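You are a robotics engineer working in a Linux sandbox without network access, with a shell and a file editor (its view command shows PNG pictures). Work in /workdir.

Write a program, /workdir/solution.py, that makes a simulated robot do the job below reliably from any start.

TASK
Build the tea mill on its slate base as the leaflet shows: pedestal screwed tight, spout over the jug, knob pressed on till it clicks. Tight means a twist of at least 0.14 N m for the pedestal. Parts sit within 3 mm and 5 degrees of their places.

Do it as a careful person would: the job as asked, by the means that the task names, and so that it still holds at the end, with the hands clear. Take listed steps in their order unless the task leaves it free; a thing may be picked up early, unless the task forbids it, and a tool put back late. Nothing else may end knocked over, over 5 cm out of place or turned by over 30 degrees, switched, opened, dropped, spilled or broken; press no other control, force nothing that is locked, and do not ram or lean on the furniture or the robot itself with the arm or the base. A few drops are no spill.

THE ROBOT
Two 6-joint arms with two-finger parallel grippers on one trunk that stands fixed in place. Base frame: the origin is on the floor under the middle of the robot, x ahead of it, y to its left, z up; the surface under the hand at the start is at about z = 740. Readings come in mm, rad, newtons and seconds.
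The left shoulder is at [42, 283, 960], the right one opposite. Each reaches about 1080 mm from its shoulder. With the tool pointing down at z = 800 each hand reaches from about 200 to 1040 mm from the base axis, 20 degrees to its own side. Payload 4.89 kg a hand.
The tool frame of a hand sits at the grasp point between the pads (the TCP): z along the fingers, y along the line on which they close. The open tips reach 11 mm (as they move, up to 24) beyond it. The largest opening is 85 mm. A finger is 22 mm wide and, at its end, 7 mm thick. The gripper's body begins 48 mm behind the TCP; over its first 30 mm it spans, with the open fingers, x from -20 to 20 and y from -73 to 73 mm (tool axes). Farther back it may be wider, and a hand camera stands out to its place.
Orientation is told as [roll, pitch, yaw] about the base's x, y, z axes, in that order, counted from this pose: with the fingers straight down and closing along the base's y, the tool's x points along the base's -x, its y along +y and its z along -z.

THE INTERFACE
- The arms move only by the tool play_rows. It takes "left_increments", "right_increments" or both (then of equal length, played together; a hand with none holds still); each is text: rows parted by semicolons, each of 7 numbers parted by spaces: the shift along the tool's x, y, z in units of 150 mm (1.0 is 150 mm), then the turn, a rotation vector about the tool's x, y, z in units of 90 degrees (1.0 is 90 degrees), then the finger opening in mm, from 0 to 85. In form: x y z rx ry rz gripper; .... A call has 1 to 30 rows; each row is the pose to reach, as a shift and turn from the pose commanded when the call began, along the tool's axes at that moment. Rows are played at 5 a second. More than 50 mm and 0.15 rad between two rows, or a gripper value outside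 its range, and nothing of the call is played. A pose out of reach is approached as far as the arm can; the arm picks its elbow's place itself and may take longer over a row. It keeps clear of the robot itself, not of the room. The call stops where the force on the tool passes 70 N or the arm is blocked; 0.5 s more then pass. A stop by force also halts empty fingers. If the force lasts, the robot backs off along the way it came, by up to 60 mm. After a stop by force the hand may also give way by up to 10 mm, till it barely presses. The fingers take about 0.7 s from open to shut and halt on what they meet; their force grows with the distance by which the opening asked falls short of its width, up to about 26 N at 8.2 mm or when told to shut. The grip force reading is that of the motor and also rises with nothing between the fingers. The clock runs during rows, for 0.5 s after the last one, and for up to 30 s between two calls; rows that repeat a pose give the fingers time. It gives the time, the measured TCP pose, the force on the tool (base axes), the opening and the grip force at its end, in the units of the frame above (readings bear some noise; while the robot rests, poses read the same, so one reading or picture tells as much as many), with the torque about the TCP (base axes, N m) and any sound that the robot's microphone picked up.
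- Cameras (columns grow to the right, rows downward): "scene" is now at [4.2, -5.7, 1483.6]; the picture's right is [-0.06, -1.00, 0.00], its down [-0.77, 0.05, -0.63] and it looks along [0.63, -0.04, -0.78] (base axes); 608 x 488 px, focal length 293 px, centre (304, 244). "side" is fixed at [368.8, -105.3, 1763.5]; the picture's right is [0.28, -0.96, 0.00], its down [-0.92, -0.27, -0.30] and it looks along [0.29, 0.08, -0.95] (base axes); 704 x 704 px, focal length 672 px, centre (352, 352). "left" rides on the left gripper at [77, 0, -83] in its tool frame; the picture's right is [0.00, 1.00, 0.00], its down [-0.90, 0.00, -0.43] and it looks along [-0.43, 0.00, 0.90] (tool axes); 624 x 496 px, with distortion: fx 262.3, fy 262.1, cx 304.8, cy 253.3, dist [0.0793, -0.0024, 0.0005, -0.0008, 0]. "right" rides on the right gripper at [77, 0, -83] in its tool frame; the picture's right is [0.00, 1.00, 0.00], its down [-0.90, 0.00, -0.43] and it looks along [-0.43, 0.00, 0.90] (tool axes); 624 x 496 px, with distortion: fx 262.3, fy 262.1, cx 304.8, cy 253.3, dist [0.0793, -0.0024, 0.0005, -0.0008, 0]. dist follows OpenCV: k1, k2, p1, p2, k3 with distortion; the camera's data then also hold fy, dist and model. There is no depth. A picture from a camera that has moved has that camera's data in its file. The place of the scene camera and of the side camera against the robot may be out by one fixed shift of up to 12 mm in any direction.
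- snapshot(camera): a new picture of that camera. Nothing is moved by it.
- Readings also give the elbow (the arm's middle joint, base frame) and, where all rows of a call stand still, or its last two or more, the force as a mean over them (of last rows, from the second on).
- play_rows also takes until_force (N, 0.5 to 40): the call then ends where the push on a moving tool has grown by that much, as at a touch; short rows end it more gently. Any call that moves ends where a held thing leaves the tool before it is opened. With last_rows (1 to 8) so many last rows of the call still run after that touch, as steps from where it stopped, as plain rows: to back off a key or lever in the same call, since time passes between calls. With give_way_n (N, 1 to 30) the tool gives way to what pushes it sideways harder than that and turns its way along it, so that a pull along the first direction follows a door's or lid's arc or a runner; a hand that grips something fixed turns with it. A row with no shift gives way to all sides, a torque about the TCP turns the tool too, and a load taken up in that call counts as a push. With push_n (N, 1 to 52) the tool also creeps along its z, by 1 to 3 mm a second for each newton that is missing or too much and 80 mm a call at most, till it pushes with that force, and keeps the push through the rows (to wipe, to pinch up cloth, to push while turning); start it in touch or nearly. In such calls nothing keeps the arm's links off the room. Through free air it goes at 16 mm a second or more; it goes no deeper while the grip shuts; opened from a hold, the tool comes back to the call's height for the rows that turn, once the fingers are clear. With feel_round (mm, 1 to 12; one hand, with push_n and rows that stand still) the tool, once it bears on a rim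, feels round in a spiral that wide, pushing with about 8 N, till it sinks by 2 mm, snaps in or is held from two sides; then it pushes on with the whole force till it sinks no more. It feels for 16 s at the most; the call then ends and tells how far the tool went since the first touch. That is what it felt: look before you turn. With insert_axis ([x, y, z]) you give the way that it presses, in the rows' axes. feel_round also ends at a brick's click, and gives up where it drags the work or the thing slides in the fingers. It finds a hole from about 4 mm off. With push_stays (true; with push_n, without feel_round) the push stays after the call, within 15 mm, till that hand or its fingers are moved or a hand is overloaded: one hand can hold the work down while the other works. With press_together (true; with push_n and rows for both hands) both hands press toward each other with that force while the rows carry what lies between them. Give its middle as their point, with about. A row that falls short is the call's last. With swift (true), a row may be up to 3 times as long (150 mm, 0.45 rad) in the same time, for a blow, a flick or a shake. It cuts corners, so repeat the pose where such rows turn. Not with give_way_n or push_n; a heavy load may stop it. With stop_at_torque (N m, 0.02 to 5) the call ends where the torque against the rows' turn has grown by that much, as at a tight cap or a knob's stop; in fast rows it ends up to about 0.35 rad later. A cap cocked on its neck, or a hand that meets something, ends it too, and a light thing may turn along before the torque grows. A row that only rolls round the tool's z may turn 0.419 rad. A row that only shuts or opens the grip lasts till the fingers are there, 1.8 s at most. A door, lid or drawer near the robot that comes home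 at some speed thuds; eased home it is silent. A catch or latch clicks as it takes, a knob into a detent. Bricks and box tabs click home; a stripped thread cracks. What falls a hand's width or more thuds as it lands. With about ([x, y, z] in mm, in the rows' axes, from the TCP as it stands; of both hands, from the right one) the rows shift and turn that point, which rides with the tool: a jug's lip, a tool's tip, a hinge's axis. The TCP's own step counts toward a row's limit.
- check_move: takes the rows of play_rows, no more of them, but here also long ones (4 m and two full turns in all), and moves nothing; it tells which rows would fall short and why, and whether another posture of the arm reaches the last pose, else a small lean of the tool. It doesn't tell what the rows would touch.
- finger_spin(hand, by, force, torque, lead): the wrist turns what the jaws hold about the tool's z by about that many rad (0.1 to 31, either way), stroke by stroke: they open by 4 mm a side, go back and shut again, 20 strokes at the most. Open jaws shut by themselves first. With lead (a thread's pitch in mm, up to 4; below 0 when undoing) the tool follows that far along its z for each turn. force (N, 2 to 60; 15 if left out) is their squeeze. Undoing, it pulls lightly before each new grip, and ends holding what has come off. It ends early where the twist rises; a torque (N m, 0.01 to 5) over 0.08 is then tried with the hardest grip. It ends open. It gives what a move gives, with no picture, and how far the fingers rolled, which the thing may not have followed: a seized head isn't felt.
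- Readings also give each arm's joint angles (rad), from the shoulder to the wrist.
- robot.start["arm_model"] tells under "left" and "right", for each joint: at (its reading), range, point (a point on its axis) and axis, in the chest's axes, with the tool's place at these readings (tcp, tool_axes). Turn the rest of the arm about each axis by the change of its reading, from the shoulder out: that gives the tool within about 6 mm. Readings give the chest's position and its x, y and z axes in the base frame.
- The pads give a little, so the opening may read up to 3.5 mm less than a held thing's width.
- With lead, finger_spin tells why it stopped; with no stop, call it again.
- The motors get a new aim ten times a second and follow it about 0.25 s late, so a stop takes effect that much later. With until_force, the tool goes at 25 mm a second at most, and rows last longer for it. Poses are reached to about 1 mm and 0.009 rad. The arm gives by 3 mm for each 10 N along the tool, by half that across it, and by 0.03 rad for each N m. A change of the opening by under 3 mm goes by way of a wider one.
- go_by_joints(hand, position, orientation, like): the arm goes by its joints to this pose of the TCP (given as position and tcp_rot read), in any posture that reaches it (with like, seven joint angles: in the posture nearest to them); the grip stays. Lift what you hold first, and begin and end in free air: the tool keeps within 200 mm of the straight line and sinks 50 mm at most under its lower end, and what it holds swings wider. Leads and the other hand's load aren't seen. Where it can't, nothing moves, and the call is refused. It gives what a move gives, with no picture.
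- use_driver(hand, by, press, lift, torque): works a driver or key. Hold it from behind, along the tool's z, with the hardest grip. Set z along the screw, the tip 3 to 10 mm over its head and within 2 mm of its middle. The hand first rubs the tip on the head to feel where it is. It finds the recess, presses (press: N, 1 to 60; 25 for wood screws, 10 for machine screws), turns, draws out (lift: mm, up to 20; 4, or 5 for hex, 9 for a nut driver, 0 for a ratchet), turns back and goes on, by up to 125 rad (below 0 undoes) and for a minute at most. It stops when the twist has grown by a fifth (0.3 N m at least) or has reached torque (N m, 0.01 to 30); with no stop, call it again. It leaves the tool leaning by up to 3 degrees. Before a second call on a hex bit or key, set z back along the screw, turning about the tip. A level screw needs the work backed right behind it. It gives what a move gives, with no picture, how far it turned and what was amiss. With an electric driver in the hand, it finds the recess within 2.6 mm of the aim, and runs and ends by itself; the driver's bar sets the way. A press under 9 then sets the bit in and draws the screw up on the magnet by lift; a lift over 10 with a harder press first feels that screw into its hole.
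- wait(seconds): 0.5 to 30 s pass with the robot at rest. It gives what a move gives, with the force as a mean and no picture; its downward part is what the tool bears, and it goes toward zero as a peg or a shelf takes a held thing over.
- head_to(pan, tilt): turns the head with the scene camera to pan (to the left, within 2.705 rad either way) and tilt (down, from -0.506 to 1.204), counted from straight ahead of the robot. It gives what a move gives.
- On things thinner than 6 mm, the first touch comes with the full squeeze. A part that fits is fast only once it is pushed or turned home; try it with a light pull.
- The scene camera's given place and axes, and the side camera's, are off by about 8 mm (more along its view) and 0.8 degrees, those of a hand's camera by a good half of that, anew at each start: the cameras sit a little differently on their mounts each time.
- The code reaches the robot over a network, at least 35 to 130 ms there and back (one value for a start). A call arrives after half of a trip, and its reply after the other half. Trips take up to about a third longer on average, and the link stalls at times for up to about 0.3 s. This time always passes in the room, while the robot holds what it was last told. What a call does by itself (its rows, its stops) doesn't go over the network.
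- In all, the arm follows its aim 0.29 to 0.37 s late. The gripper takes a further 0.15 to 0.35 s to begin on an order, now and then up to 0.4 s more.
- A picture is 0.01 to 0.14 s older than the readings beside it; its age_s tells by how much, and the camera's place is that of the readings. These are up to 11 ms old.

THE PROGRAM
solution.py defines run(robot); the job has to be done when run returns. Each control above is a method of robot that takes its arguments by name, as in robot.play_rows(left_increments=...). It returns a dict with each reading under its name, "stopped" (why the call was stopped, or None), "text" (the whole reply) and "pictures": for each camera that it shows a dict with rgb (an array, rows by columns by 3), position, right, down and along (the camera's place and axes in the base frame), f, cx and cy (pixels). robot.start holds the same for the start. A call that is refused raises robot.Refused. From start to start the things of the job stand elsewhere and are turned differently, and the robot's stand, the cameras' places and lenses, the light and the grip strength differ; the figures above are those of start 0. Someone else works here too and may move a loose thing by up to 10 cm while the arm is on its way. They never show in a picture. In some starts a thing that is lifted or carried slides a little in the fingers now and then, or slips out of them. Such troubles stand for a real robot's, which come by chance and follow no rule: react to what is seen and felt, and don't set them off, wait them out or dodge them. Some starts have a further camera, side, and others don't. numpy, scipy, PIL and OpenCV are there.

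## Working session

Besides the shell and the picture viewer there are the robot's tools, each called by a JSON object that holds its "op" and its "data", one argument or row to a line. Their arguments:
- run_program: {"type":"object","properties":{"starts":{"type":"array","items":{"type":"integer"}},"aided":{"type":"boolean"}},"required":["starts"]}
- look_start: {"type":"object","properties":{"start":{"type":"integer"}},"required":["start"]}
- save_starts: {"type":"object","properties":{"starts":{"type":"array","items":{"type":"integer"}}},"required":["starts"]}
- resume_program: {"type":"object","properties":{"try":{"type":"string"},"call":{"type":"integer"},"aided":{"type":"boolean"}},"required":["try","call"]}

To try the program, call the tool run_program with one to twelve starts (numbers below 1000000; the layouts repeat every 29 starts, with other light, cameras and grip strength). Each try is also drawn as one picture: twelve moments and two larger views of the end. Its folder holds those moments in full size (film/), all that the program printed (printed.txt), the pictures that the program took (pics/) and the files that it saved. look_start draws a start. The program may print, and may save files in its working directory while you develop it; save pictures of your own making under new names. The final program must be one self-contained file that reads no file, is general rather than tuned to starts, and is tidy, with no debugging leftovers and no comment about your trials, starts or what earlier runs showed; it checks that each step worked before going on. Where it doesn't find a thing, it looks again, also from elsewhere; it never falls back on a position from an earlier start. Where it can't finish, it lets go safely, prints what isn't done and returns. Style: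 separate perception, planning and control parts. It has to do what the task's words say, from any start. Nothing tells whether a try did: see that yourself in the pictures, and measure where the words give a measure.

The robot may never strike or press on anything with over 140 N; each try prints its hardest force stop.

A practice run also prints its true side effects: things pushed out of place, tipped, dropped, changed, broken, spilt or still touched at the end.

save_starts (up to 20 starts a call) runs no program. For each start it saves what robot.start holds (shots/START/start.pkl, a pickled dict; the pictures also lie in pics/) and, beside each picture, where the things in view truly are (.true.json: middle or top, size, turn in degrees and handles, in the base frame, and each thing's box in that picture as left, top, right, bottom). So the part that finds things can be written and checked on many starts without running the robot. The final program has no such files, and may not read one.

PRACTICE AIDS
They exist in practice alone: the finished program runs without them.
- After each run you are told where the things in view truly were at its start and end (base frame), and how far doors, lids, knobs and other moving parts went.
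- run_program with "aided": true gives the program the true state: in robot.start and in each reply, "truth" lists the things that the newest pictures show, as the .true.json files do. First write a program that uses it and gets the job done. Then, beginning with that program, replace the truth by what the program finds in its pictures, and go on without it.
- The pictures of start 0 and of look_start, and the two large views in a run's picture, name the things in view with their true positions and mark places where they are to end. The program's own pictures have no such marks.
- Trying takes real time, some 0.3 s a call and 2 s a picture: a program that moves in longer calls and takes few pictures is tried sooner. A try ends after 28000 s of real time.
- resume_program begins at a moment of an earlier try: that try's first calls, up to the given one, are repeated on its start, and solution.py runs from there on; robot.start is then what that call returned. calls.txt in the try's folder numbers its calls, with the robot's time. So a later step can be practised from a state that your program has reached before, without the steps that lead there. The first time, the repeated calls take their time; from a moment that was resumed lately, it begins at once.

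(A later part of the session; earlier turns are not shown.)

```bash
cd /workdir && wc -l src/*.py dev/*.py && cat src/a_head.py src/b_shapes.py
```

```text
   128 src/a_head.py
   298 src/b_shapes.py
   288 src/c_fit.py
   223 src/d_search.py
   157 src/e_scene.py
   301 src/f_plan.py
    31 dev/S.py
    14 dev/cal0.py
    60 dev/cal1.py
    18 dev/cam.py
    49 dev/col.py
    24 dev/col2.py
    17 dev/col3.py
    28 dev/data.py
    11 dev/e1.py
    35 dev/e2.py
    34 dev/e3.py
    37 dev/e4.py
    59 dev/e5.py
    20 dev/e6.py
     5 dev/leaf.py
    60 dev/lib0.py
    16 dev/mont.py
    49 dev/prof.py
     4 dev/t1.py
    17 dev/t2.py
    18 dev/t3.py
     8 dev/t4.py
    41 dev/t5.py
    42 dev/t6.py
    22 dev/t7.py
     7 dev/t8.py
    11 dev/v.py
  2132 total
"""Build the tea mill on its slate base, as its leaflet shows.

Order of the leaflet: pedestal (screwed on the stud), jug and cups, spout dish,
seal ring and valve core, pot, strainer, lid, knob (pressed on).

The file has these parts, each using only the ones before it:
geometry, catalogue of shapes, perception, planning, control, and the job.
Lengths are in mm, angles in rad, forces in N.
"""
from dataclasses import dataclass, field, replace
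from functools import cached_property, lru_cache

import cv2
import numpy as np
from scipy import ndimage
from scipy.spatial import cKDTree
from scipy.spatial.transform import Rotation


# =============================================================================
# Geometry
# =============================================================================

UP = np.array([0.0, 0.0, 1.0])
TOOL_DOWN = np.diag([-1.0, 1.0, -1.0])


def norm(vectors):
    return np.linalg.norm(vectors, axis=-1)


def unit(vectors):
    vectors = np.asarray(vectors, float)
    return vectors / np.maximum(norm(vectors), 1e-9)[..., None]


def wrap(angle):
    return (angle + np.pi) % (2 * np.pi) - np.pi


def heading(angle):
    """Level unit vector(s) at the given angle(s) from the x axis."""
    return np.stack([np.cos(angle), np.sin(angle), np.zeros_like(angle, float)], -1)


def turn(vector):
    """Rotation matrix of a rotation vector."""
    return cv2.Rodrigues(np.asarray(vector, float))[0]


def turn_vector(matrix):
    return Rotation.from_matrix(matrix).as_rotvec()


def swing(source, target):
    """The shortest rotation that takes one unit vector to another."""
    axis = np.cross(source, target)
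    angle = np.arctan2(norm(axis), np.dot(source, target))
    if norm(axis) < 1e-9:
        axis = np.cross(source, [0.6, 0.8, 0.0])
    return turn(unit(axis) * angle)


def tool_axes(yaw, pitch=0.0, roll=0.0):
    """Axes of a tool whose orientation is told as the robot tells it."""
    return Rotation.from_euler("xyz", [roll, pitch, yaw]).as_matrix() @ TOOL_DOWN


@dataclass(frozen=True, eq=False)
class Pose:
    """A frame: its origin and its axes (columns) in the frame that holds it."""
    origin: np.ndarray = field(default_factory=lambda: np.zeros(3))
    axes: np.ndarray = field(default_factory=lambda: np.eye(3))

    def __matmul__(self, inner):
        return Pose(self.outward(inner.origin), self.axes @ inner.axes)

    def inverse(self):
        return Pose(-self.origin @ self.axes, self.axes.T)

    def outward(self, points):
        return np.asarray(points, float) @ self.axes.T + self.origin

    def inward(self, points):
        return (np.asarray(points, float) - self.origin) @ self.axes

    def shifted(self, shift):
        return Pose(self.origin + shift, self.axes)

    def twisted(self, twist):
        """Moved by a shift and a rotation vector, both in its own axes."""
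        return self @ Pose(np.asarray(twist[:3], float), turn(twist[3:]))

    def twist_to(self, other):
        step = self.inverse() @ other
        return np.r_[step.origin, turn_vector(step.axes)]

    @property
    def axis(self):
        return self.axes[:, 2]

    @property
    def tilt(self):
        return float(np.arccos(np.clip(self.axes[2, 2], -1, 1)))

    @property
    def yaw(self):
        return float(np.arctan2(self.axes[1, 0], self.axes[0, 0]))


def level_pose(x=0.0, y=0.0, z=0.0, yaw=0.0):
    return Pose(np.array([x, y, z], float), turn(UP * yaw))


def circle(count):
    """So many angles, evenly spread over a full turn."""
    return wrap(np.arange(count) * 2 * np.pi / count)


def crosses_boxes(points, eye, boxes):
    """Which lines from the points to the eye pass through one of the (low, high) boxes."""
    start = points[..., None, :]
    sight = eye - start + 1e-9
    low, high = (boxes[:, 0] - start) / sight, (boxes[:, 1] - start) / sight
    enter, leave = np.minimum(low, high).max(-1), np.maximum(low, high).min(-1)
    return ((leave > enter) & (leave > 0) & (enter < 1)).any(-1)


# =============================================================================
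# Catalogue: the shapes of the things, each in its own frame (z up, foot at 0)
# =============================================================================

COLOURS = ("table", "slate", "wood", "cork", "blue", "clay", "brown", "glaze", "grey")


class Lathe:
    """A body of revolution.

    The profile is a list of (radius, height) that runs outward along the
    underside, up the outside and back inward over the top. `lining` names the
    faces of another colour. Its outward corners show as edges, and so do the
    inward ones named in `creases`; or, if given, only those named in `drawn`.
    """
    CELL = 0.25
    MARGIN = 2.0

    def __init__(self, colour, profile, lining=None, creases=(), drawn=None):
        self.profile = np.array(profile, float)
        self.radius, self.height = self.profile.max(0)
        self._colours = [(lining or {}).get(face, colour) for face in range(len(profile))]
        self._steps = np.roll(self.profile, -1, 0) - self.profile
        self._normals = unit(self._steps[:, ::-1] * [1, -1])
        slant = np.arctan2(self._steps[:, 1], self._steps[:, 0])
        bend = wrap(slant - np.roll(slant, 1))
        corners = drawn or (*np.flatnonzero((self.profile[:, 0] > 0) & (bend > 0)), *creases)
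        counts = [int(np.clip(2.0 * self.profile[corner, 0], 16, 56)) for corner in corners]
        self._corner = np.repeat(corners, counts)
        self._ray = heading(np.concatenate([circle(count) for count in counts]))
        self._sharp, self._outward = np.abs(bend[self._corner]) > 0.7, bend[self._corner] > 0
        face, along = self._stations(3.0)
        outer = (self._normals[face, 0] > 0.1) & (self._steps[face, 1] > 2.5) & (drawn is None)
        self._side, self._side_at = face[outer], along[outer]
        self._solid = self._section()

    def _stations(self, spacing):
        """Points spread along the profile, and the faces that they lie on."""
        counts = np.ceil(norm(self._steps) / spacing).astype(int)
        face = np.repeat(np.arange(len(counts)), counts)
        share = np.concatenate([(np.arange(count) + 0.5) / count for count in counts])
        return face, self.profile[face] + share[:, None] * self._steps[face]

    def _section(self):
        """Bitmap of the half section, slightly thinned so that rays may graze it."""
        size = ((self.profile.max(0) + 2 * self.MARGIN) / self.CELL).astype(int)
        outline = np.where(self.profile[:, :1] > 0, self.profile, self.profile - [self.MARGIN, 0])
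        section = np.zeros(size[::-1], np.uint8)
        cv2.fillPoly(section, [np.round((outline + self.MARGIN) / self.CELL).astype(np.int32)], 1)
        return cv2.erode(section, np.ones((4, 4), np.uint8), anchor=(2, 2)) > 0

    def _look_up(self, section, points):
        rows, columns = section.shape
        column = ((np.hypot(points[..., 0], points[..., 1]) + self.MARGIN) / self.CELL).astype(int)
        row = ((points[..., 2] + self.MARGIN) / self.CELL).astype(int)
        return section[row.clip(0, rows - 1), column.clip(0, columns - 1)]

    def encloses(self, points):
        """Which points lie in the body or in its hollow."""
        return self._look_up(np.maximum.accumulate(self._solid[:, ::-1], 1)[:, ::-1], points)

    def hides(self, points, eye):
        """Which points the body hides from the eye."""
        middle = UP * self.height / 2
        reach = np.hypot(self.radius, self.height / 2)
        sight = unit(eye - points)
        along = ((middle - points) * sight).sum(1)
        half = np.sqrt(np.maximum(reach ** 2 - norm(middle - points) ** 2 + along ** 2, 0))
        near, far = np.maximum(along - half, 0.8), along + half
        crossing = np.flatnonzero(far > near)
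        hidden = np.zeros(len(points), bool)
        if len(crossing):
            depth = np.linspace(near[crossing], far[crossing], int(reach) + 8, axis=1)
            path = points[crossing, None] + sight[crossing, None] * depth[..., None]
            hidden[crossing] = self._look_up(self._solid, path).any(1)
        return hidden

    def edges(self, eye):
        """Points and directions of the outlines and creases that face the eye."""
        radius, height = self.profile[self._corner].T
        outward, upward = self._ray @ eye - radius, eye[2] - height
        facing = [self._normals[face, 0] * outward + self._normals[face, 1] * upward > 0
                  for face in (self._corner - 1, self._corner)]
        shown = np.where(facing[0] == facing[1], facing[0] & self._sharp, self._outward)
        points = [(self._ray * radius[:, None] + UP * height[:, None])[shown]]
        tangents = [(self._ray[:, [1, 0, 2]] * [-1, 1, 0])[shown]]
        (radius, height), (normal_r, normal_z) = self._side_at.T, self._normals[self._side].T
        cosine = ((normal_r * radius - normal_z * (eye[2] - height))
                  / (normal_r * (np.hypot(eye[0], eye[1]) + 1e-6)))
        grazed = np.abs(cosine) < 1
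        for sign in (1, -1):
            ray = heading(np.arctan2(eye[1], eye[0]) + sign * np.arccos(cosine.clip(-1, 1)))
            points.append((ray * radius[:, None] + UP * height[:, None])[grazed])
            tangents.append((UP * normal_r[:, None] - ray * normal_z[:, None])[grazed])
        return np.concatenate(points), np.concatenate(tangents)

    @cached_property
    def surface(self):
        """Points all over the body, with their normals and colours."""
        spacing = np.clip(self.radius / 6, 2.0, 4.0)
        face, along = self._stations(spacing)
        counts = np.ceil(2 * np.pi * along[:, 0] / spacing).astype(int)
        ray = heading(np.concatenate([circle(count) for count in counts if count]))
        face, along = np.repeat(face, counts), np.repeat(along, counts, 0)
        return (ray * along[:, :1] + UP * along[:, 1:],
                ray * self._normals[face, :1] + UP * self._normals[face, 1:],
                np.array([COLOURS.index(colour) for colour in self._colours])[face])


class Block:
    """A box between two corners. One that is not `opaque` has seats sunk into it."""

    def __init__(self, colour, low, high, spacing, opaque=True):
        self.low, self.high = np.array(low, float), np.array(high, float)
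        self.opaque = opaque
        ticks = [np.linspace(a, b, 2 * int(np.ceil((b - a) / spacing)) + 1)[1::2] for a, b in zip(low, high)]
        ends = [((a, -1), (b, 1)) for a, b in zip(low, high)]
        eye, edges, faces = np.eye(3), [], []
        for i, j, k in ((0, 1, 2), (1, 2, 0), (2, 0, 1)):
            for level, sign in ends[j]:
                edges += [(eye[i] * tick + eye[j] * level + eye[k] * other, eye[i], eye[j] * sign, eye[k] * way)
                          for tick in ticks[i] for other, way in ends[k]]
                faces += [(eye[i] * tick + eye[j] * level + eye[k] * other, eye[j] * sign)
                          for tick in ticks[i] for other in ticks[k]]
        self._points, self._tangents, *self._sides = np.array(edges).transpose(1, 0, 2)
        self.surface = (*np.array(faces).transpose(1, 0, 2), np.full(len(faces), COLOURS.index(colour)))

    def hides(self, points, eye):
        if not self.opaque:
            return np.zeros(len(points), bool)
        return crosses_boxes(points, eye, np.array([[self.low + 0.4, self.high - 0.4]]))

    def edges(self, eye):
        sight = unit(eye - self._points)
        shown = np.maximum(*((sight * side).sum(1) for side in self._sides)) > 0.05
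        return self._points[shown], self._tangents[shown]


@dataclass(frozen=True, eq=False)
class Shape:
    """How a thing looks: its pieces, each with its pose; the first is its body."""
    name: str
    pieces: tuple

    @property
    def body(self):
        return self.pieces[0][0]

    @property
    def round(self):
        return len(self.pieces) == 1 and isinstance(self.body, Lathe)

    @cached_property
    def surface(self):
        parts = [(pose.outward(piece.surface[0]), piece.surface[1] @ pose.axes.T, piece.surface[2])
                 for piece, pose in self.pieces]
        return tuple(map(np.concatenate, zip(*parts)))

    def hides(self, points, eye):
        return np.any([piece.hides(pose.inward(points), pose.inward(eye)) for piece, pose in self.pieces], 0)

    def edges(self, eye):
        """Points and directions of the edges that an eye at this place sees."""
        found = [(piece.edges(pose.inward(eye)), pose) for piece, pose in self.pieces]
        points = np.concatenate([pose.outward(edges[0]) for edges, pose in found])
        tangents = np.concatenate([edges[1] @ pose.axes.T for edges, pose in found])
        seen = ~self.hides(points, eye)
        return points[seen], tangents[seen]


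def shape_of(name, *pieces):
    return Shape(name, tuple(piece if isinstance(piece, tuple) else (piece, Pose()) for piece in pieces))


def recess(centre, radius):
    """A cork-floored seat sunk into the slate."""
    profile = [(0, SEAT_FLOOR - 2), (radius + 6, SEAT_FLOOR - 2), (radius + 6, SLATE_TOP), (radius, SLATE_TOP),
               (radius - 1.4, SEAT_FLOOR), (0, SEAT_FLOOR)]
    return Lathe("slate", profile, lining={4: "cork"}, drawn=(3, 4)), level_pose(*centre)


SLATE_TOP, SEAT_FLOOR, BOARD_TOP = 20.0, 16.0, 8.0
STUD_AT, JUG_AT, CUPS_AT = (-75.0, 12.0), (3.0, 12.0), ((88.0, 37.0), (88.0, -37.0))
BOSS_OFFSET = 50.0

SLATE = shape_of(
    "slate base", Block("slate", (-130, -75, 0), (130, 75, SLATE_TOP), 6, opaque=False),
    (Lathe("grey", [(0, 18), (4, 18), (4, 30.5), (3, 32), (0, 32)]), level_pose(*STUD_AT)),
    recess(JUG_AT, 22.3), *(recess(centre, 15.6) for centre in CUPS_AT))
BOARD = shape_of("board", Block("wood", (-95, -120, 0), (95, 120, BOARD_TOP), 6, opaque=False))
BOSS = shape_of("boss", Lathe("wood", [(5.5, 0), (11, 0), (11, 13), (5.5, 13)]))
LEAFLET = shape_of(
    "leaflet", (Block("grey", (0, -210, 0), (1.5, 210, 297), 12), Pose(axes=turn([0, 0.47, 0]))),
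    Block("grey", (10, -205, 0), (193, 205, 1), 60))

PEDESTAL = shape_of("pedestal", Lathe("clay", [
    (0, 12), (4.2, 12), (4.2, 0), (23.8, 0), (24, 5), (17.7, 10), (17.6, 46), (21.7, 53), (21.9, 55.8),
    (7.7, 56), (7.8, 62.5), (0, 64)]))
JUG = shape_of("jug", Lathe("glaze", [
    (0, 0), (20, 0), (20, 5), (26.4, 11.7), (28, 55.9), (24.8, 55.9), (24, 13), (14, 7), (0, 7)]))
CUP = shape_of("cup", Lathe("glaze", [
    (0, 0), (13.2, 0), (13.2, 5), (20.3, 11), (23.8, 21.8), (25, 35.9), (21.9, 35.9), (21, 22), (17, 12),
    (10, 8), (0, 8)]))
DISH = shape_of("spout dish", Lathe("clay", [
    (0, 0), (24, 0), (40.9, 9.2), (41.8, 22.2), (38.5, 22.2), (38, 13), (9.8, 13), (8.7, 30.9), (5.1, 30.9),
    (5, 18), (0, 18)], creases=(5, 6)),
    Block("clay", (42, 4.4, 10), (64, 7, 22), 2), Block("clay", (42, -7, 10), (64, -4.4, 22), 2))
RING = shape_of("seal ring", Lathe("blue", [(10.8, 0.2), (19.4, 0.3), (19.9, 8), (10.5, 8)]))
CORE = shape_of("valve core", Lathe("grey", [(0, 0), (3.2, 0), (3.5, 11), (7.6, 11), (7.8, 24.7), (0, 26)]))
POT = shape_of("pot", Lathe("clay", [
    (11.5, 0), (27, 0), (28.5, 3.8), (28.9, 57.6), (25.3, 57.6), (24.5, 8), (10.8, 6)],
    lining={4: "glaze", 5: "glaze"}))
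STRAINER = shape_of("strainer", Lathe("grey", [
    (0, 0), (23.5, 0), (24, 22), (28.5, 21.8), (28.7, 30.8), (22.5, 30.8), (22, 2), (0, 2)]))
LID = shape_of("lid", Lathe("clay", [
    (0, 0), (20.8, 0), (21, 6), (28.5, 6), (28.8, 13.8), (4, 14), (3.8, 21.7), (0, 22)]))
KNOB = shape_of("knob", Lathe("brown", [
    (0, 9), (4.2, 9), (4.2, 0), (8.8, 0), (10.1, 14.6), (7.1, 20), (0, 20)]))


@dataclass(frozen=True, eq=False)
class Thing:
    """A shape at a pose, and how the pictures bore that out.

    Of its `edges` (points in view) the share `support` was seen, and of its
    surface the share `likeness` had the right colour.
    """
    shape: Shape
    pose: Pose
    edges: int = 0
    support: float = 0.0
    likeness: float = 0.0

    def at(self, pose):
        return replace(self, pose=pose)

    @property
    def quality(self):
        return self.support * self.likeness

    @cached_property
    def points(self):
        return self.pose.outward(self.shape.surface[0])

    @cached_property
    def middle(self):
        if isinstance(self.shape.body, Lathe):
            return self.pose.outward(UP * self.shape.body.height / 2)
        return self.points.mean(0)

    @cached_property
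    def reach(self):
        return float(norm(self.points - self.middle).max())

    def hides(self, points, eye):
        return self.shape.hides(self.pose.inward(points), self.pose.inward(eye))


def joined(first, others):
    """One thing made of several, in the frame of the first."""
    pieces = [(piece, first.pose.inverse() @ thing.pose @ pose)
              for thing in (first, *others) for piece, pose in thing.shape.pieces]
    return Thing(Shape(first.shape.name, tuple(pieces)), first.pose)


@dataclass(frozen=True, eq=False)
class Part:
    """A part of the mill: where it goes and how it is taken."""
    name: str
    shape: Shape
    base: object        # the part that it goes on; None for the slate
    seat: tuple         # the place of its foot in the frame of that base
    entry: float        # how far above its seat it begins to mate
    width: float        # where the fingers take it when it stands,
    tips: float         # with their tips this far above its foot
    waist: tuple        # height and width at which they take it when it lies
    fastening: str = ""


def leaflet_steps():
    """The parts in the order in which the leaflet fits them."""
    pedestal = Part("pedestal", PEDESTAL, None, (*STUD_AT, SLATE_TOP), 12, 44, 42, (28, 35), "screw")
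    jug = Part("jug", JUG, None, (*JUG_AT, SEAT_FLOOR), 4, 56, 36, (32, 55))
    cups = [Part(f"cup {number}", CUP, None, (*centre, SEAT_FLOOR), 4, 50, 21, (25, 49))
            for number, centre in enumerate(CUPS_AT, 1)]
    dish = Part("spout dish", DISH, pedestal, (0, 0, 56), 8, 19, 14.5, (15, 84))
    ring = Part("seal ring", RING, dish, (0, 0, 13), 18, 40, 1.5, (4, 40))
    core = Part("valve core", CORE, dish, (0, 0, 20), 11, 16, 13.5, (18, 16))
    pot = Part("pot", POT, dish, (0, 0, 21), 25, 58, 35, (32, 58))
    strainer = Part("strainer", STRAINER, pot, (0, 0, 36), 22, 58, 23, (24, 58))
    lid = Part("lid", LID, strainer, (0, 0, 25), 6, 58, 7, (10, 58))
    knob = Part("knob", KNOB, lid, (0, 0, 14), 8, 20, 4, (12, 20), "snap")
    return (pedestal, jug, *cups, dish, ring, core, pot, strainer, lid, knob)


PARTS = leaflet_steps()
```

```bash
cd /workdir && cat src/c_fit.py
```

```text
# =============================================================================
# Perception: pictures, and fitting shapes to their edges
# =============================================================================

CAMERA_IN_TOOL = np.array([76.8, 0.0, -83.4])

# Colours as log(red / green), log(blue / green) and log brightness, each less
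# that of the table top: (colour, weight, middle, spread).
TINTS = (
    ("table", 1.0, (0.00, 0.00, -0.10), (0.022, 0.020, 0.35)),
    ("slate", 1.0, (0.10, 0.10, -0.25), (0.020, 0.020, 0.30)),
    ("wood", 1.0, (0.34, -0.26, 0.22), (0.026, 0.032, 0.28)),
    ("cork", 0.5, (0.38, -0.34, 0.22), (0.020, 0.020, 0.25)),
    ("blue", 1.0, (-0.33, 0.51, 0.00), (0.130, 0.090, 0.45)),
    ("clay", 0.2, (0.53, -0.06, 0.14), (0.055, 0.035, 0.25)),
    ("clay", 0.5, (0.65, -0.22, -0.46), (0.085, 0.070, 0.30)),
    ("clay", 0.3, (0.62, -0.11, 0.05), (0.040, 0.035, 0.25)),
    ("brown", 0.2, (0.53, -0.30, -0.93), (0.045, 0.075, 0.33)),
    ("brown", 0.6, (0.43, -0.14, -0.64), (0.065, 0.050, 0.47)),
    ("glaze", 0.2, (0.29, -0.12, -0.10), (0.070, 0.040, 0.30)),
    ("glaze", 0.8, (0.21, -0.08, 0.10), (0.038, 0.030, 0.32)),
    ("grey", 0.5, (0.13, 0.05, -0.19), (0.028, 0.032, 0.45)),
    ("grey", 0.5, (0.16, 0.02, 0.54), (0.032, 0.032, 0.35)),
)
MISTAKEN_FOR = {"clay": ("brown",), "brown": ("clay",), "glaze": ("grey",), "grey": ("glaze", "slate"),
                "wood": ("cork",), "cork": ("wood",), "slate": ("grey",)}
KINSHIP = np.array([[1.0 if seen == colour else 0.4 * (seen in MISTAKEN_FOR.get(colour, ()))
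                     for seen in COLOURS] for colour in COLOURS], np.float32)


def fingertip(gap):
    """How far the fingertips reach beyond the TCP at this opening."""
    return float(np.interp(gap, [0, 20, 40, 58, 70, 85], [24.0, 23.9, 22.4, 19.4, 16.2, 10.8]))


def gripper_boxes(gap):
    """The gripper as boxes (low corner, high corner) in the tool frame."""
    tip, inner = fingertip(gap), gap / 2
    finger = np.array([[(-11, inner, tip - 38), (11, inner + 7.5, tip)],
                       [(-9, inner, tip - 40), (9, inner + 14, tip - 8)],
                       [(-19, inner + 2, tip - 58), (19, inner + 26, tip - 36)],
                       [(-20, min(inner, 14), -80), (20, 52 + gap / 4, tip - 54)]])
    mirrored = finger * [1, -1, 1]
    palm = [[(-34, -38, -142), (34, 38, -50)]]
    return np.concatenate([finger, np.sort(mirrored, 1), palm])


def sample(image, pixels):
    """Image values at pixel places of the form (rows, columns, 2)."""
    pixels = pixels.astype(np.float32)
    return cv2.remap(image, pixels[..., 0], pixels[..., 1], cv2.INTER_LINEAR, borderMode=cv2.BORDER_REPLICATE)


def tints_of(rgb):
    red, green, blue = np.log(cv2.GaussianBlur(rgb.astype(np.float32), (0, 0), 0.8) + 8).transpose(2, 0, 1)
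    return np.stack([red - green, blue - green, (red + green + blue) / 3], -1)


class Camera:
    """What is learnt about a hand camera: the error of its mount, and how it renders the table."""

    def __init__(self):
        self.error = np.zeros(6)
        self.table_tint = np.zeros(3, np.float32)

    def balance(self, pictures):
        """Take the commonest tint of views over the whole table as the table's."""
        tints = np.concatenate([tints_of(picture.rgb)[:picture.size[1] // 2:3, ::3].reshape(-1, 3)
                                for picture in pictures])
        counts, reds, blues = np.histogram2d(*tints[:, :2].T, 100, [(-0.5, 0.0), (-0.25, 0.25)])
        red, blue = np.unravel_index(ndimage.gaussian_filter(counts, 2).argmax(), counts.shape)
        table = tints[norm(tints[:, :2] - [reds[red], blues[blue]]) < 0.03]
        self.table_tint = np.median(table, 0)


class Picture:
    """One picture of a hand camera, with the tool's pose and what it held."""

    def __init__(self, shot, camera, tool, gap, held=None):
        self.rgb = np.asarray(shot["rgb"])
        self.camera, self.tool, self.held = camera, tool, held
        self.focal = np.array([shot["f"], shot.get("fy", shot["f"])], float)
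        self.centre = np.array([shot["cx"], shot["cy"]], float)
        self.distortion = np.array(shot.get("dist", np.zeros(5)), float)
        self.size = np.array(self.rgb.shape[1::-1])
        told = np.stack([shot["right"], shot["down"], shot["along"]], 1)
        self.nominal = Pose(tool.outward(CAMERA_IN_TOOL), Rotation.from_matrix(told).as_matrix())
        self.boxes = gripper_boxes(gap)

    @property
    def pose(self):
        return self.nominal.twisted(self.camera.error)

    @cached_property
    def tone(self):
        return cv2.GaussianBlur(np.log(self.rgb.astype(np.float32) + 30), (0, 0), 0.6)

    @cached_property
    def colours(self):
        """For each pixel, how likely each of COLOURS is."""
        tints = tints_of(self.rgb) - self.camera.table_tint
        odds = np.zeros((*tints.shape[:2], len(COLOURS)), np.float32)
        for colour, weight, middle, spread in TINTS:
            distance = np.square((tints - np.float32(middle)) / np.float32(spread)) @ np.ones(3, np.float32)
            odds[..., COLOURS.index(colour)] += weight / np.prod(spread) * (1 + distance / 8) ** -5.5
        return odds / odds.sum(-1, keepdims=True)

    def project(self, points):
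        """Pixel places of points; those behind or far beside the view land outside."""
        local = self.pose.inward(points).astype(points.dtype)
        depth = np.maximum(local[..., 2], 1e-3)
        x, y = (local[..., 0] / depth).clip(-2.5, 2.5), (local[..., 1] / depth).clip(-2.5, 2.5)
        k1, k2, p1, p2, k3 = self.distortion.tolist()
        r2 = x * x + y * y
        radial = 1 + r2 * (k1 + r2 * (k2 + r2 * k3))
        bent = np.stack([x * radial + 2 * p1 * x * y + p2 * (r2 + 2 * x * x),
                         y * radial + p1 * (r2 + 2 * y * y) + 2 * p2 * x * y], -1)
        return bent * self.focal + self.centre

    def frames(self, pixels, margin=4):
        return ((pixels > margin) & (pixels < self.size - 1 - margin)).all(-1)

    def shows(self, points, obstacles=()):
        """Which points are in the picture and hidden neither by the hand nor by an obstacle."""
        eye = self.pose.origin
        shown = self.frames(self.project(points))
        shown[shown] = ~crosses_boxes(self.tool.inward(points[shown]), self.tool.inward(eye), self.boxes)
        for thing in (*obstacles, *([self.held] if self.held else [])):
            shown[shown] = ~thing.hides(points[shown], eye)
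        return shown

    def free_pixels(self, obstacles):
        """Mask of the pixels that show neither the hand nor one of the obstacles."""
        mask = np.ones(self.rgb.shape[:2], np.float32)
        corners = np.array(np.meshgrid(*[np.linspace(0, 1, 4)] * 3)).reshape(3, -1).T
        clouds = [self.tool.outward(low + corners * (high - low)) for low, high in self.boxes]
        clouds += [thing.points for thing in (*obstacles, *([self.held] if self.held else []))]
        for cloud in clouds:
            cloud = cloud[self.pose.inward(cloud)[:, 2] > 5]
            if len(cloud):
                cv2.fillConvexPoly(mask, cv2.convexHull(self.project(cloud).astype(np.int32)), 0)
        return cv2.erode(mask, np.ones((5, 5), np.uint8), borderType=cv2.BORDER_CONSTANT, borderValue=0)


def visible_edges(thing, picture, obstacles=()):
    """A thing's edge points in view: places, pixels, pixel normals, pixels per mm of shift."""
    points, tangents = thing.shape.edges(thing.pose.inward(picture.pose.origin))
    points, tangents = thing.pose.outward(points), tangents @ thing.pose.axes.T
    shown = picture.shows(points, obstacles)
    points, tangents = points[shown], tangents[shown]
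    nudged = picture.project(points[:, None] + np.r_[np.zeros((1, 3)), 0.1 * np.eye(3)])
    pixels, slopes = nudged[:, 0], (nudged[:, 1:] - nudged[:, :1]) / 0.1
    normals = unit(np.einsum("ni,nij->nj", tangents, slopes))[:, ::-1] * [1, -1]
    return points, pixels, normals, np.einsum("nij,nj->ni", slopes, normals)


def find_edges(picture, pixels, normals, blur):
    """Offset along each normal of the likeliest edge within about `blur` pixels, and its clarity."""
    step = 0.5
    reach = np.ceil((2.2 * blur + 1) / step)
    offsets = np.arange(-reach - 1, reach + 2) * step
    beside = normals[:, ::-1] * [1, -1]
    line = pixels[:, None] + normals[:, None] * offsets[:, None]
    tones = sum(sample(picture.tone, line + shift * beside[:, None]) for shift in (-1, 0, 1)) / 3
    change = (tones[:, 2:] - tones[:, :-2]) / (2 * step)
    grey = change.mean(-1, keepdims=True)
    strength = np.sqrt(grey[..., 0] ** 2 + 2.0 * ((change - grey) ** 2).sum(-1))
    left, middle, right = strength[:, :-2], strength[:, 1:-1], strength[:, 2:]
    peak = (middle > left) & (middle >= right)
    place = offsets[2:-2] + 0.5 * step * (left - right) / np.where(peak, left - 2 * middle + right, -1)
    clarity = np.where(peak, middle ** 2 / (middle ** 2 + 0.04 ** 2), 0)
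    best = (clarity * np.exp(-0.5 * (place / blur) ** 2)).argmax(1)
    rows = np.arange(len(pixels))
    return place[rows, best], clarity[rows, best]


@dataclass
class EdgeMatches:
    """Edge points of a model against the edges found near them in one picture."""
    points: np.ndarray
    slopes: np.ndarray
    offsets: np.ndarray
    clarity: np.ndarray

    def weights(self, blur):
        return self.clarity / (1 + (self.offsets / (0.7 * blur)) ** 2) / EDGE_NOISE ** 2

    def rates(self, frame):
        """Change of the points' pixel offsets for a twist of this frame that carries them."""
        return np.c_[self.slopes @ frame.axes, np.cross(self.points - frame.origin, self.slopes) @ frame.axes]

    @property
    def hits(self):
        return np.minimum(2 * self.clarity, 1) * np.exp(-0.5 * (self.offsets / 0.8) ** 2)


def match_edges(thing, picture, blur, obstacles=()):
    """Match a thing's edges; at close range in coarser units than pixels, as no shape is that exact."""
    points, pixels, normals, slopes = visible_edges(thing, picture, obstacles)
    if not len(points):
        return EdgeMatches(points, slopes, np.zeros(0), np.zeros(0))
    scale = max(1.0, 0.6 * np.median(norm(slopes)))
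    offsets, clarity = find_edges(picture, pixels, normals, blur * scale)
    return EdgeMatches(points, slopes / scale, offsets / scale, clarity)


def colour_likeness(thing, pictures, obstacles=()):
    """The share of a thing's visible surface that has its colours in the pictures."""
    _, normals, colours = thing.shape.surface
    pick = slice(None, None, 1 + len(colours) // 700)
    points, normals, colours = thing.points[pick], normals[pick] @ thing.pose.axes.T, colours[pick]
    agreed, total = 0.0, 1.0
    for picture in pictures:
        area = (unit(picture.pose.origin - points) * normals).sum(1)
        seen = area > 0.15
        seen[seen] = picture.shows(points[seen], (thing, *obstacles))
        column, row = np.round(picture.project(points[seen])).astype(int).T
        agreed += area[seen] @ (picture.colours[row, column] * KINSHIP[colours[seen]]).sum(1)
        total += area[seen].sum()
    return float(agreed / total)


def judged(thing, pictures, obstacles=()):
    """The thing with its support and likeness in these pictures."""
    hits = np.concatenate([match_edges(thing, picture, 1, obstacles).hits for picture in pictures])
    return replace(thing, edges=len(hits), support=float(hits.sum() / (len(hits) + 5)),
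                   likeness=colour_likeness(thing, pictures, obstacles))


EDGE_NOISE = 1.5
FREE = (20, 20, 20, 0.5, 0.5, 0.5)
LEVEL = (20, 20, 20, 1e-4, 1e-4, 0.5)
SLIDING = (20, 20, 1e-2, 1e-4, 1e-4, 0.5)
ROUGH, WIDE, NARROW = (8, 8, 6, 4, 4, 3, 2, 2, 1.4, 1, 1), (4, 4, 3, 3, 2, 2, 1.4, 1, 1), (2, 2, 1.4, 1, 1)


def fit(thing, pictures, spread=FREE, blurs=WIDE, obstacles=()):
    """Move a thing till its edges lie on the pictures' edges.

    `spread` tells how far it may stray from its given pose, along and about
    its own axes; `blurs` how far off the edges are sought, round by round.
    """
    prior = thing.pose
    stiffness = np.diag(1 / np.array(spread, float) ** 2)
    if thing.shape.round:
        stiffness[5, 5] = 1e8
    for blur in blurs:
        normal, pull = stiffness.copy(), stiffness @ thing.pose.twist_to(prior)
        for picture in pictures:
            match = match_edges(thing, picture, blur, obstacles)
            rates = match.rates(thing.pose)
            weighted = rates.T * match.weights(blur)
            normal += weighted @ rates
            pull += weighted @ match.offsets
        thing = thing.at(thing.pose.twisted(np.linalg.solve(normal, pull)))
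    return judged(thing, pictures, obstacles)


def calibrate(cameras, sightings, table):
    """Fit the cameras' mounts, the table's height and things that lie flat on it, all together.

    Each sighting is a thing and the pictures that show it. Gives the height and the things.
    """
    things, start = [thing for thing, _ in sightings], table
    first_camera = 1 + 3 * len(things)
    spread = np.r_[3, np.tile((30, 30, 0.5), len(things)), np.tile((5, 5, 10, 0.012, 0.012, 0.012), len(cameras))]
    stiffness = np.diag(1 / spread ** 2)
    for blur in ROUGH + (1,):
        normal = stiffness.copy()
        pull = -stiffness @ np.concatenate([[table - start], np.zeros(3 * len(things)), *(c.error for c in cameras)])
        for index, (thing, (_, pictures)) in enumerate(zip(things, sightings)):
            for picture in pictures:
                match = match_edges(thing, picture, blur)
                rates = np.c_[match.rates(thing.pose)[:, [2, 0, 1, 5]], -match.rates(picture.pose)]
                columns = np.r_[0, 1 + 3 * index + np.arange(3),
                                first_camera + 6 * cameras.index(picture.camera) + np.arange(6)]
                weighted = rates.T * match.weights(blur)
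                normal[np.ix_(columns, columns)] += weighted @ rates
                pull[columns] += weighted @ match.offsets
        steps = np.linalg.solve(normal, pull)
        table += steps[0]
        things = [thing.at(thing.pose @ level_pose(x, y, steps[0], yaw))
                  for thing, (x, y, yaw) in zip(things, steps[1:first_camera].reshape(-1, 3))]
        for camera, step in zip(cameras, steps[first_camera:].reshape(-1, 6)):
            camera.error = camera.error + step
    return table, things
```

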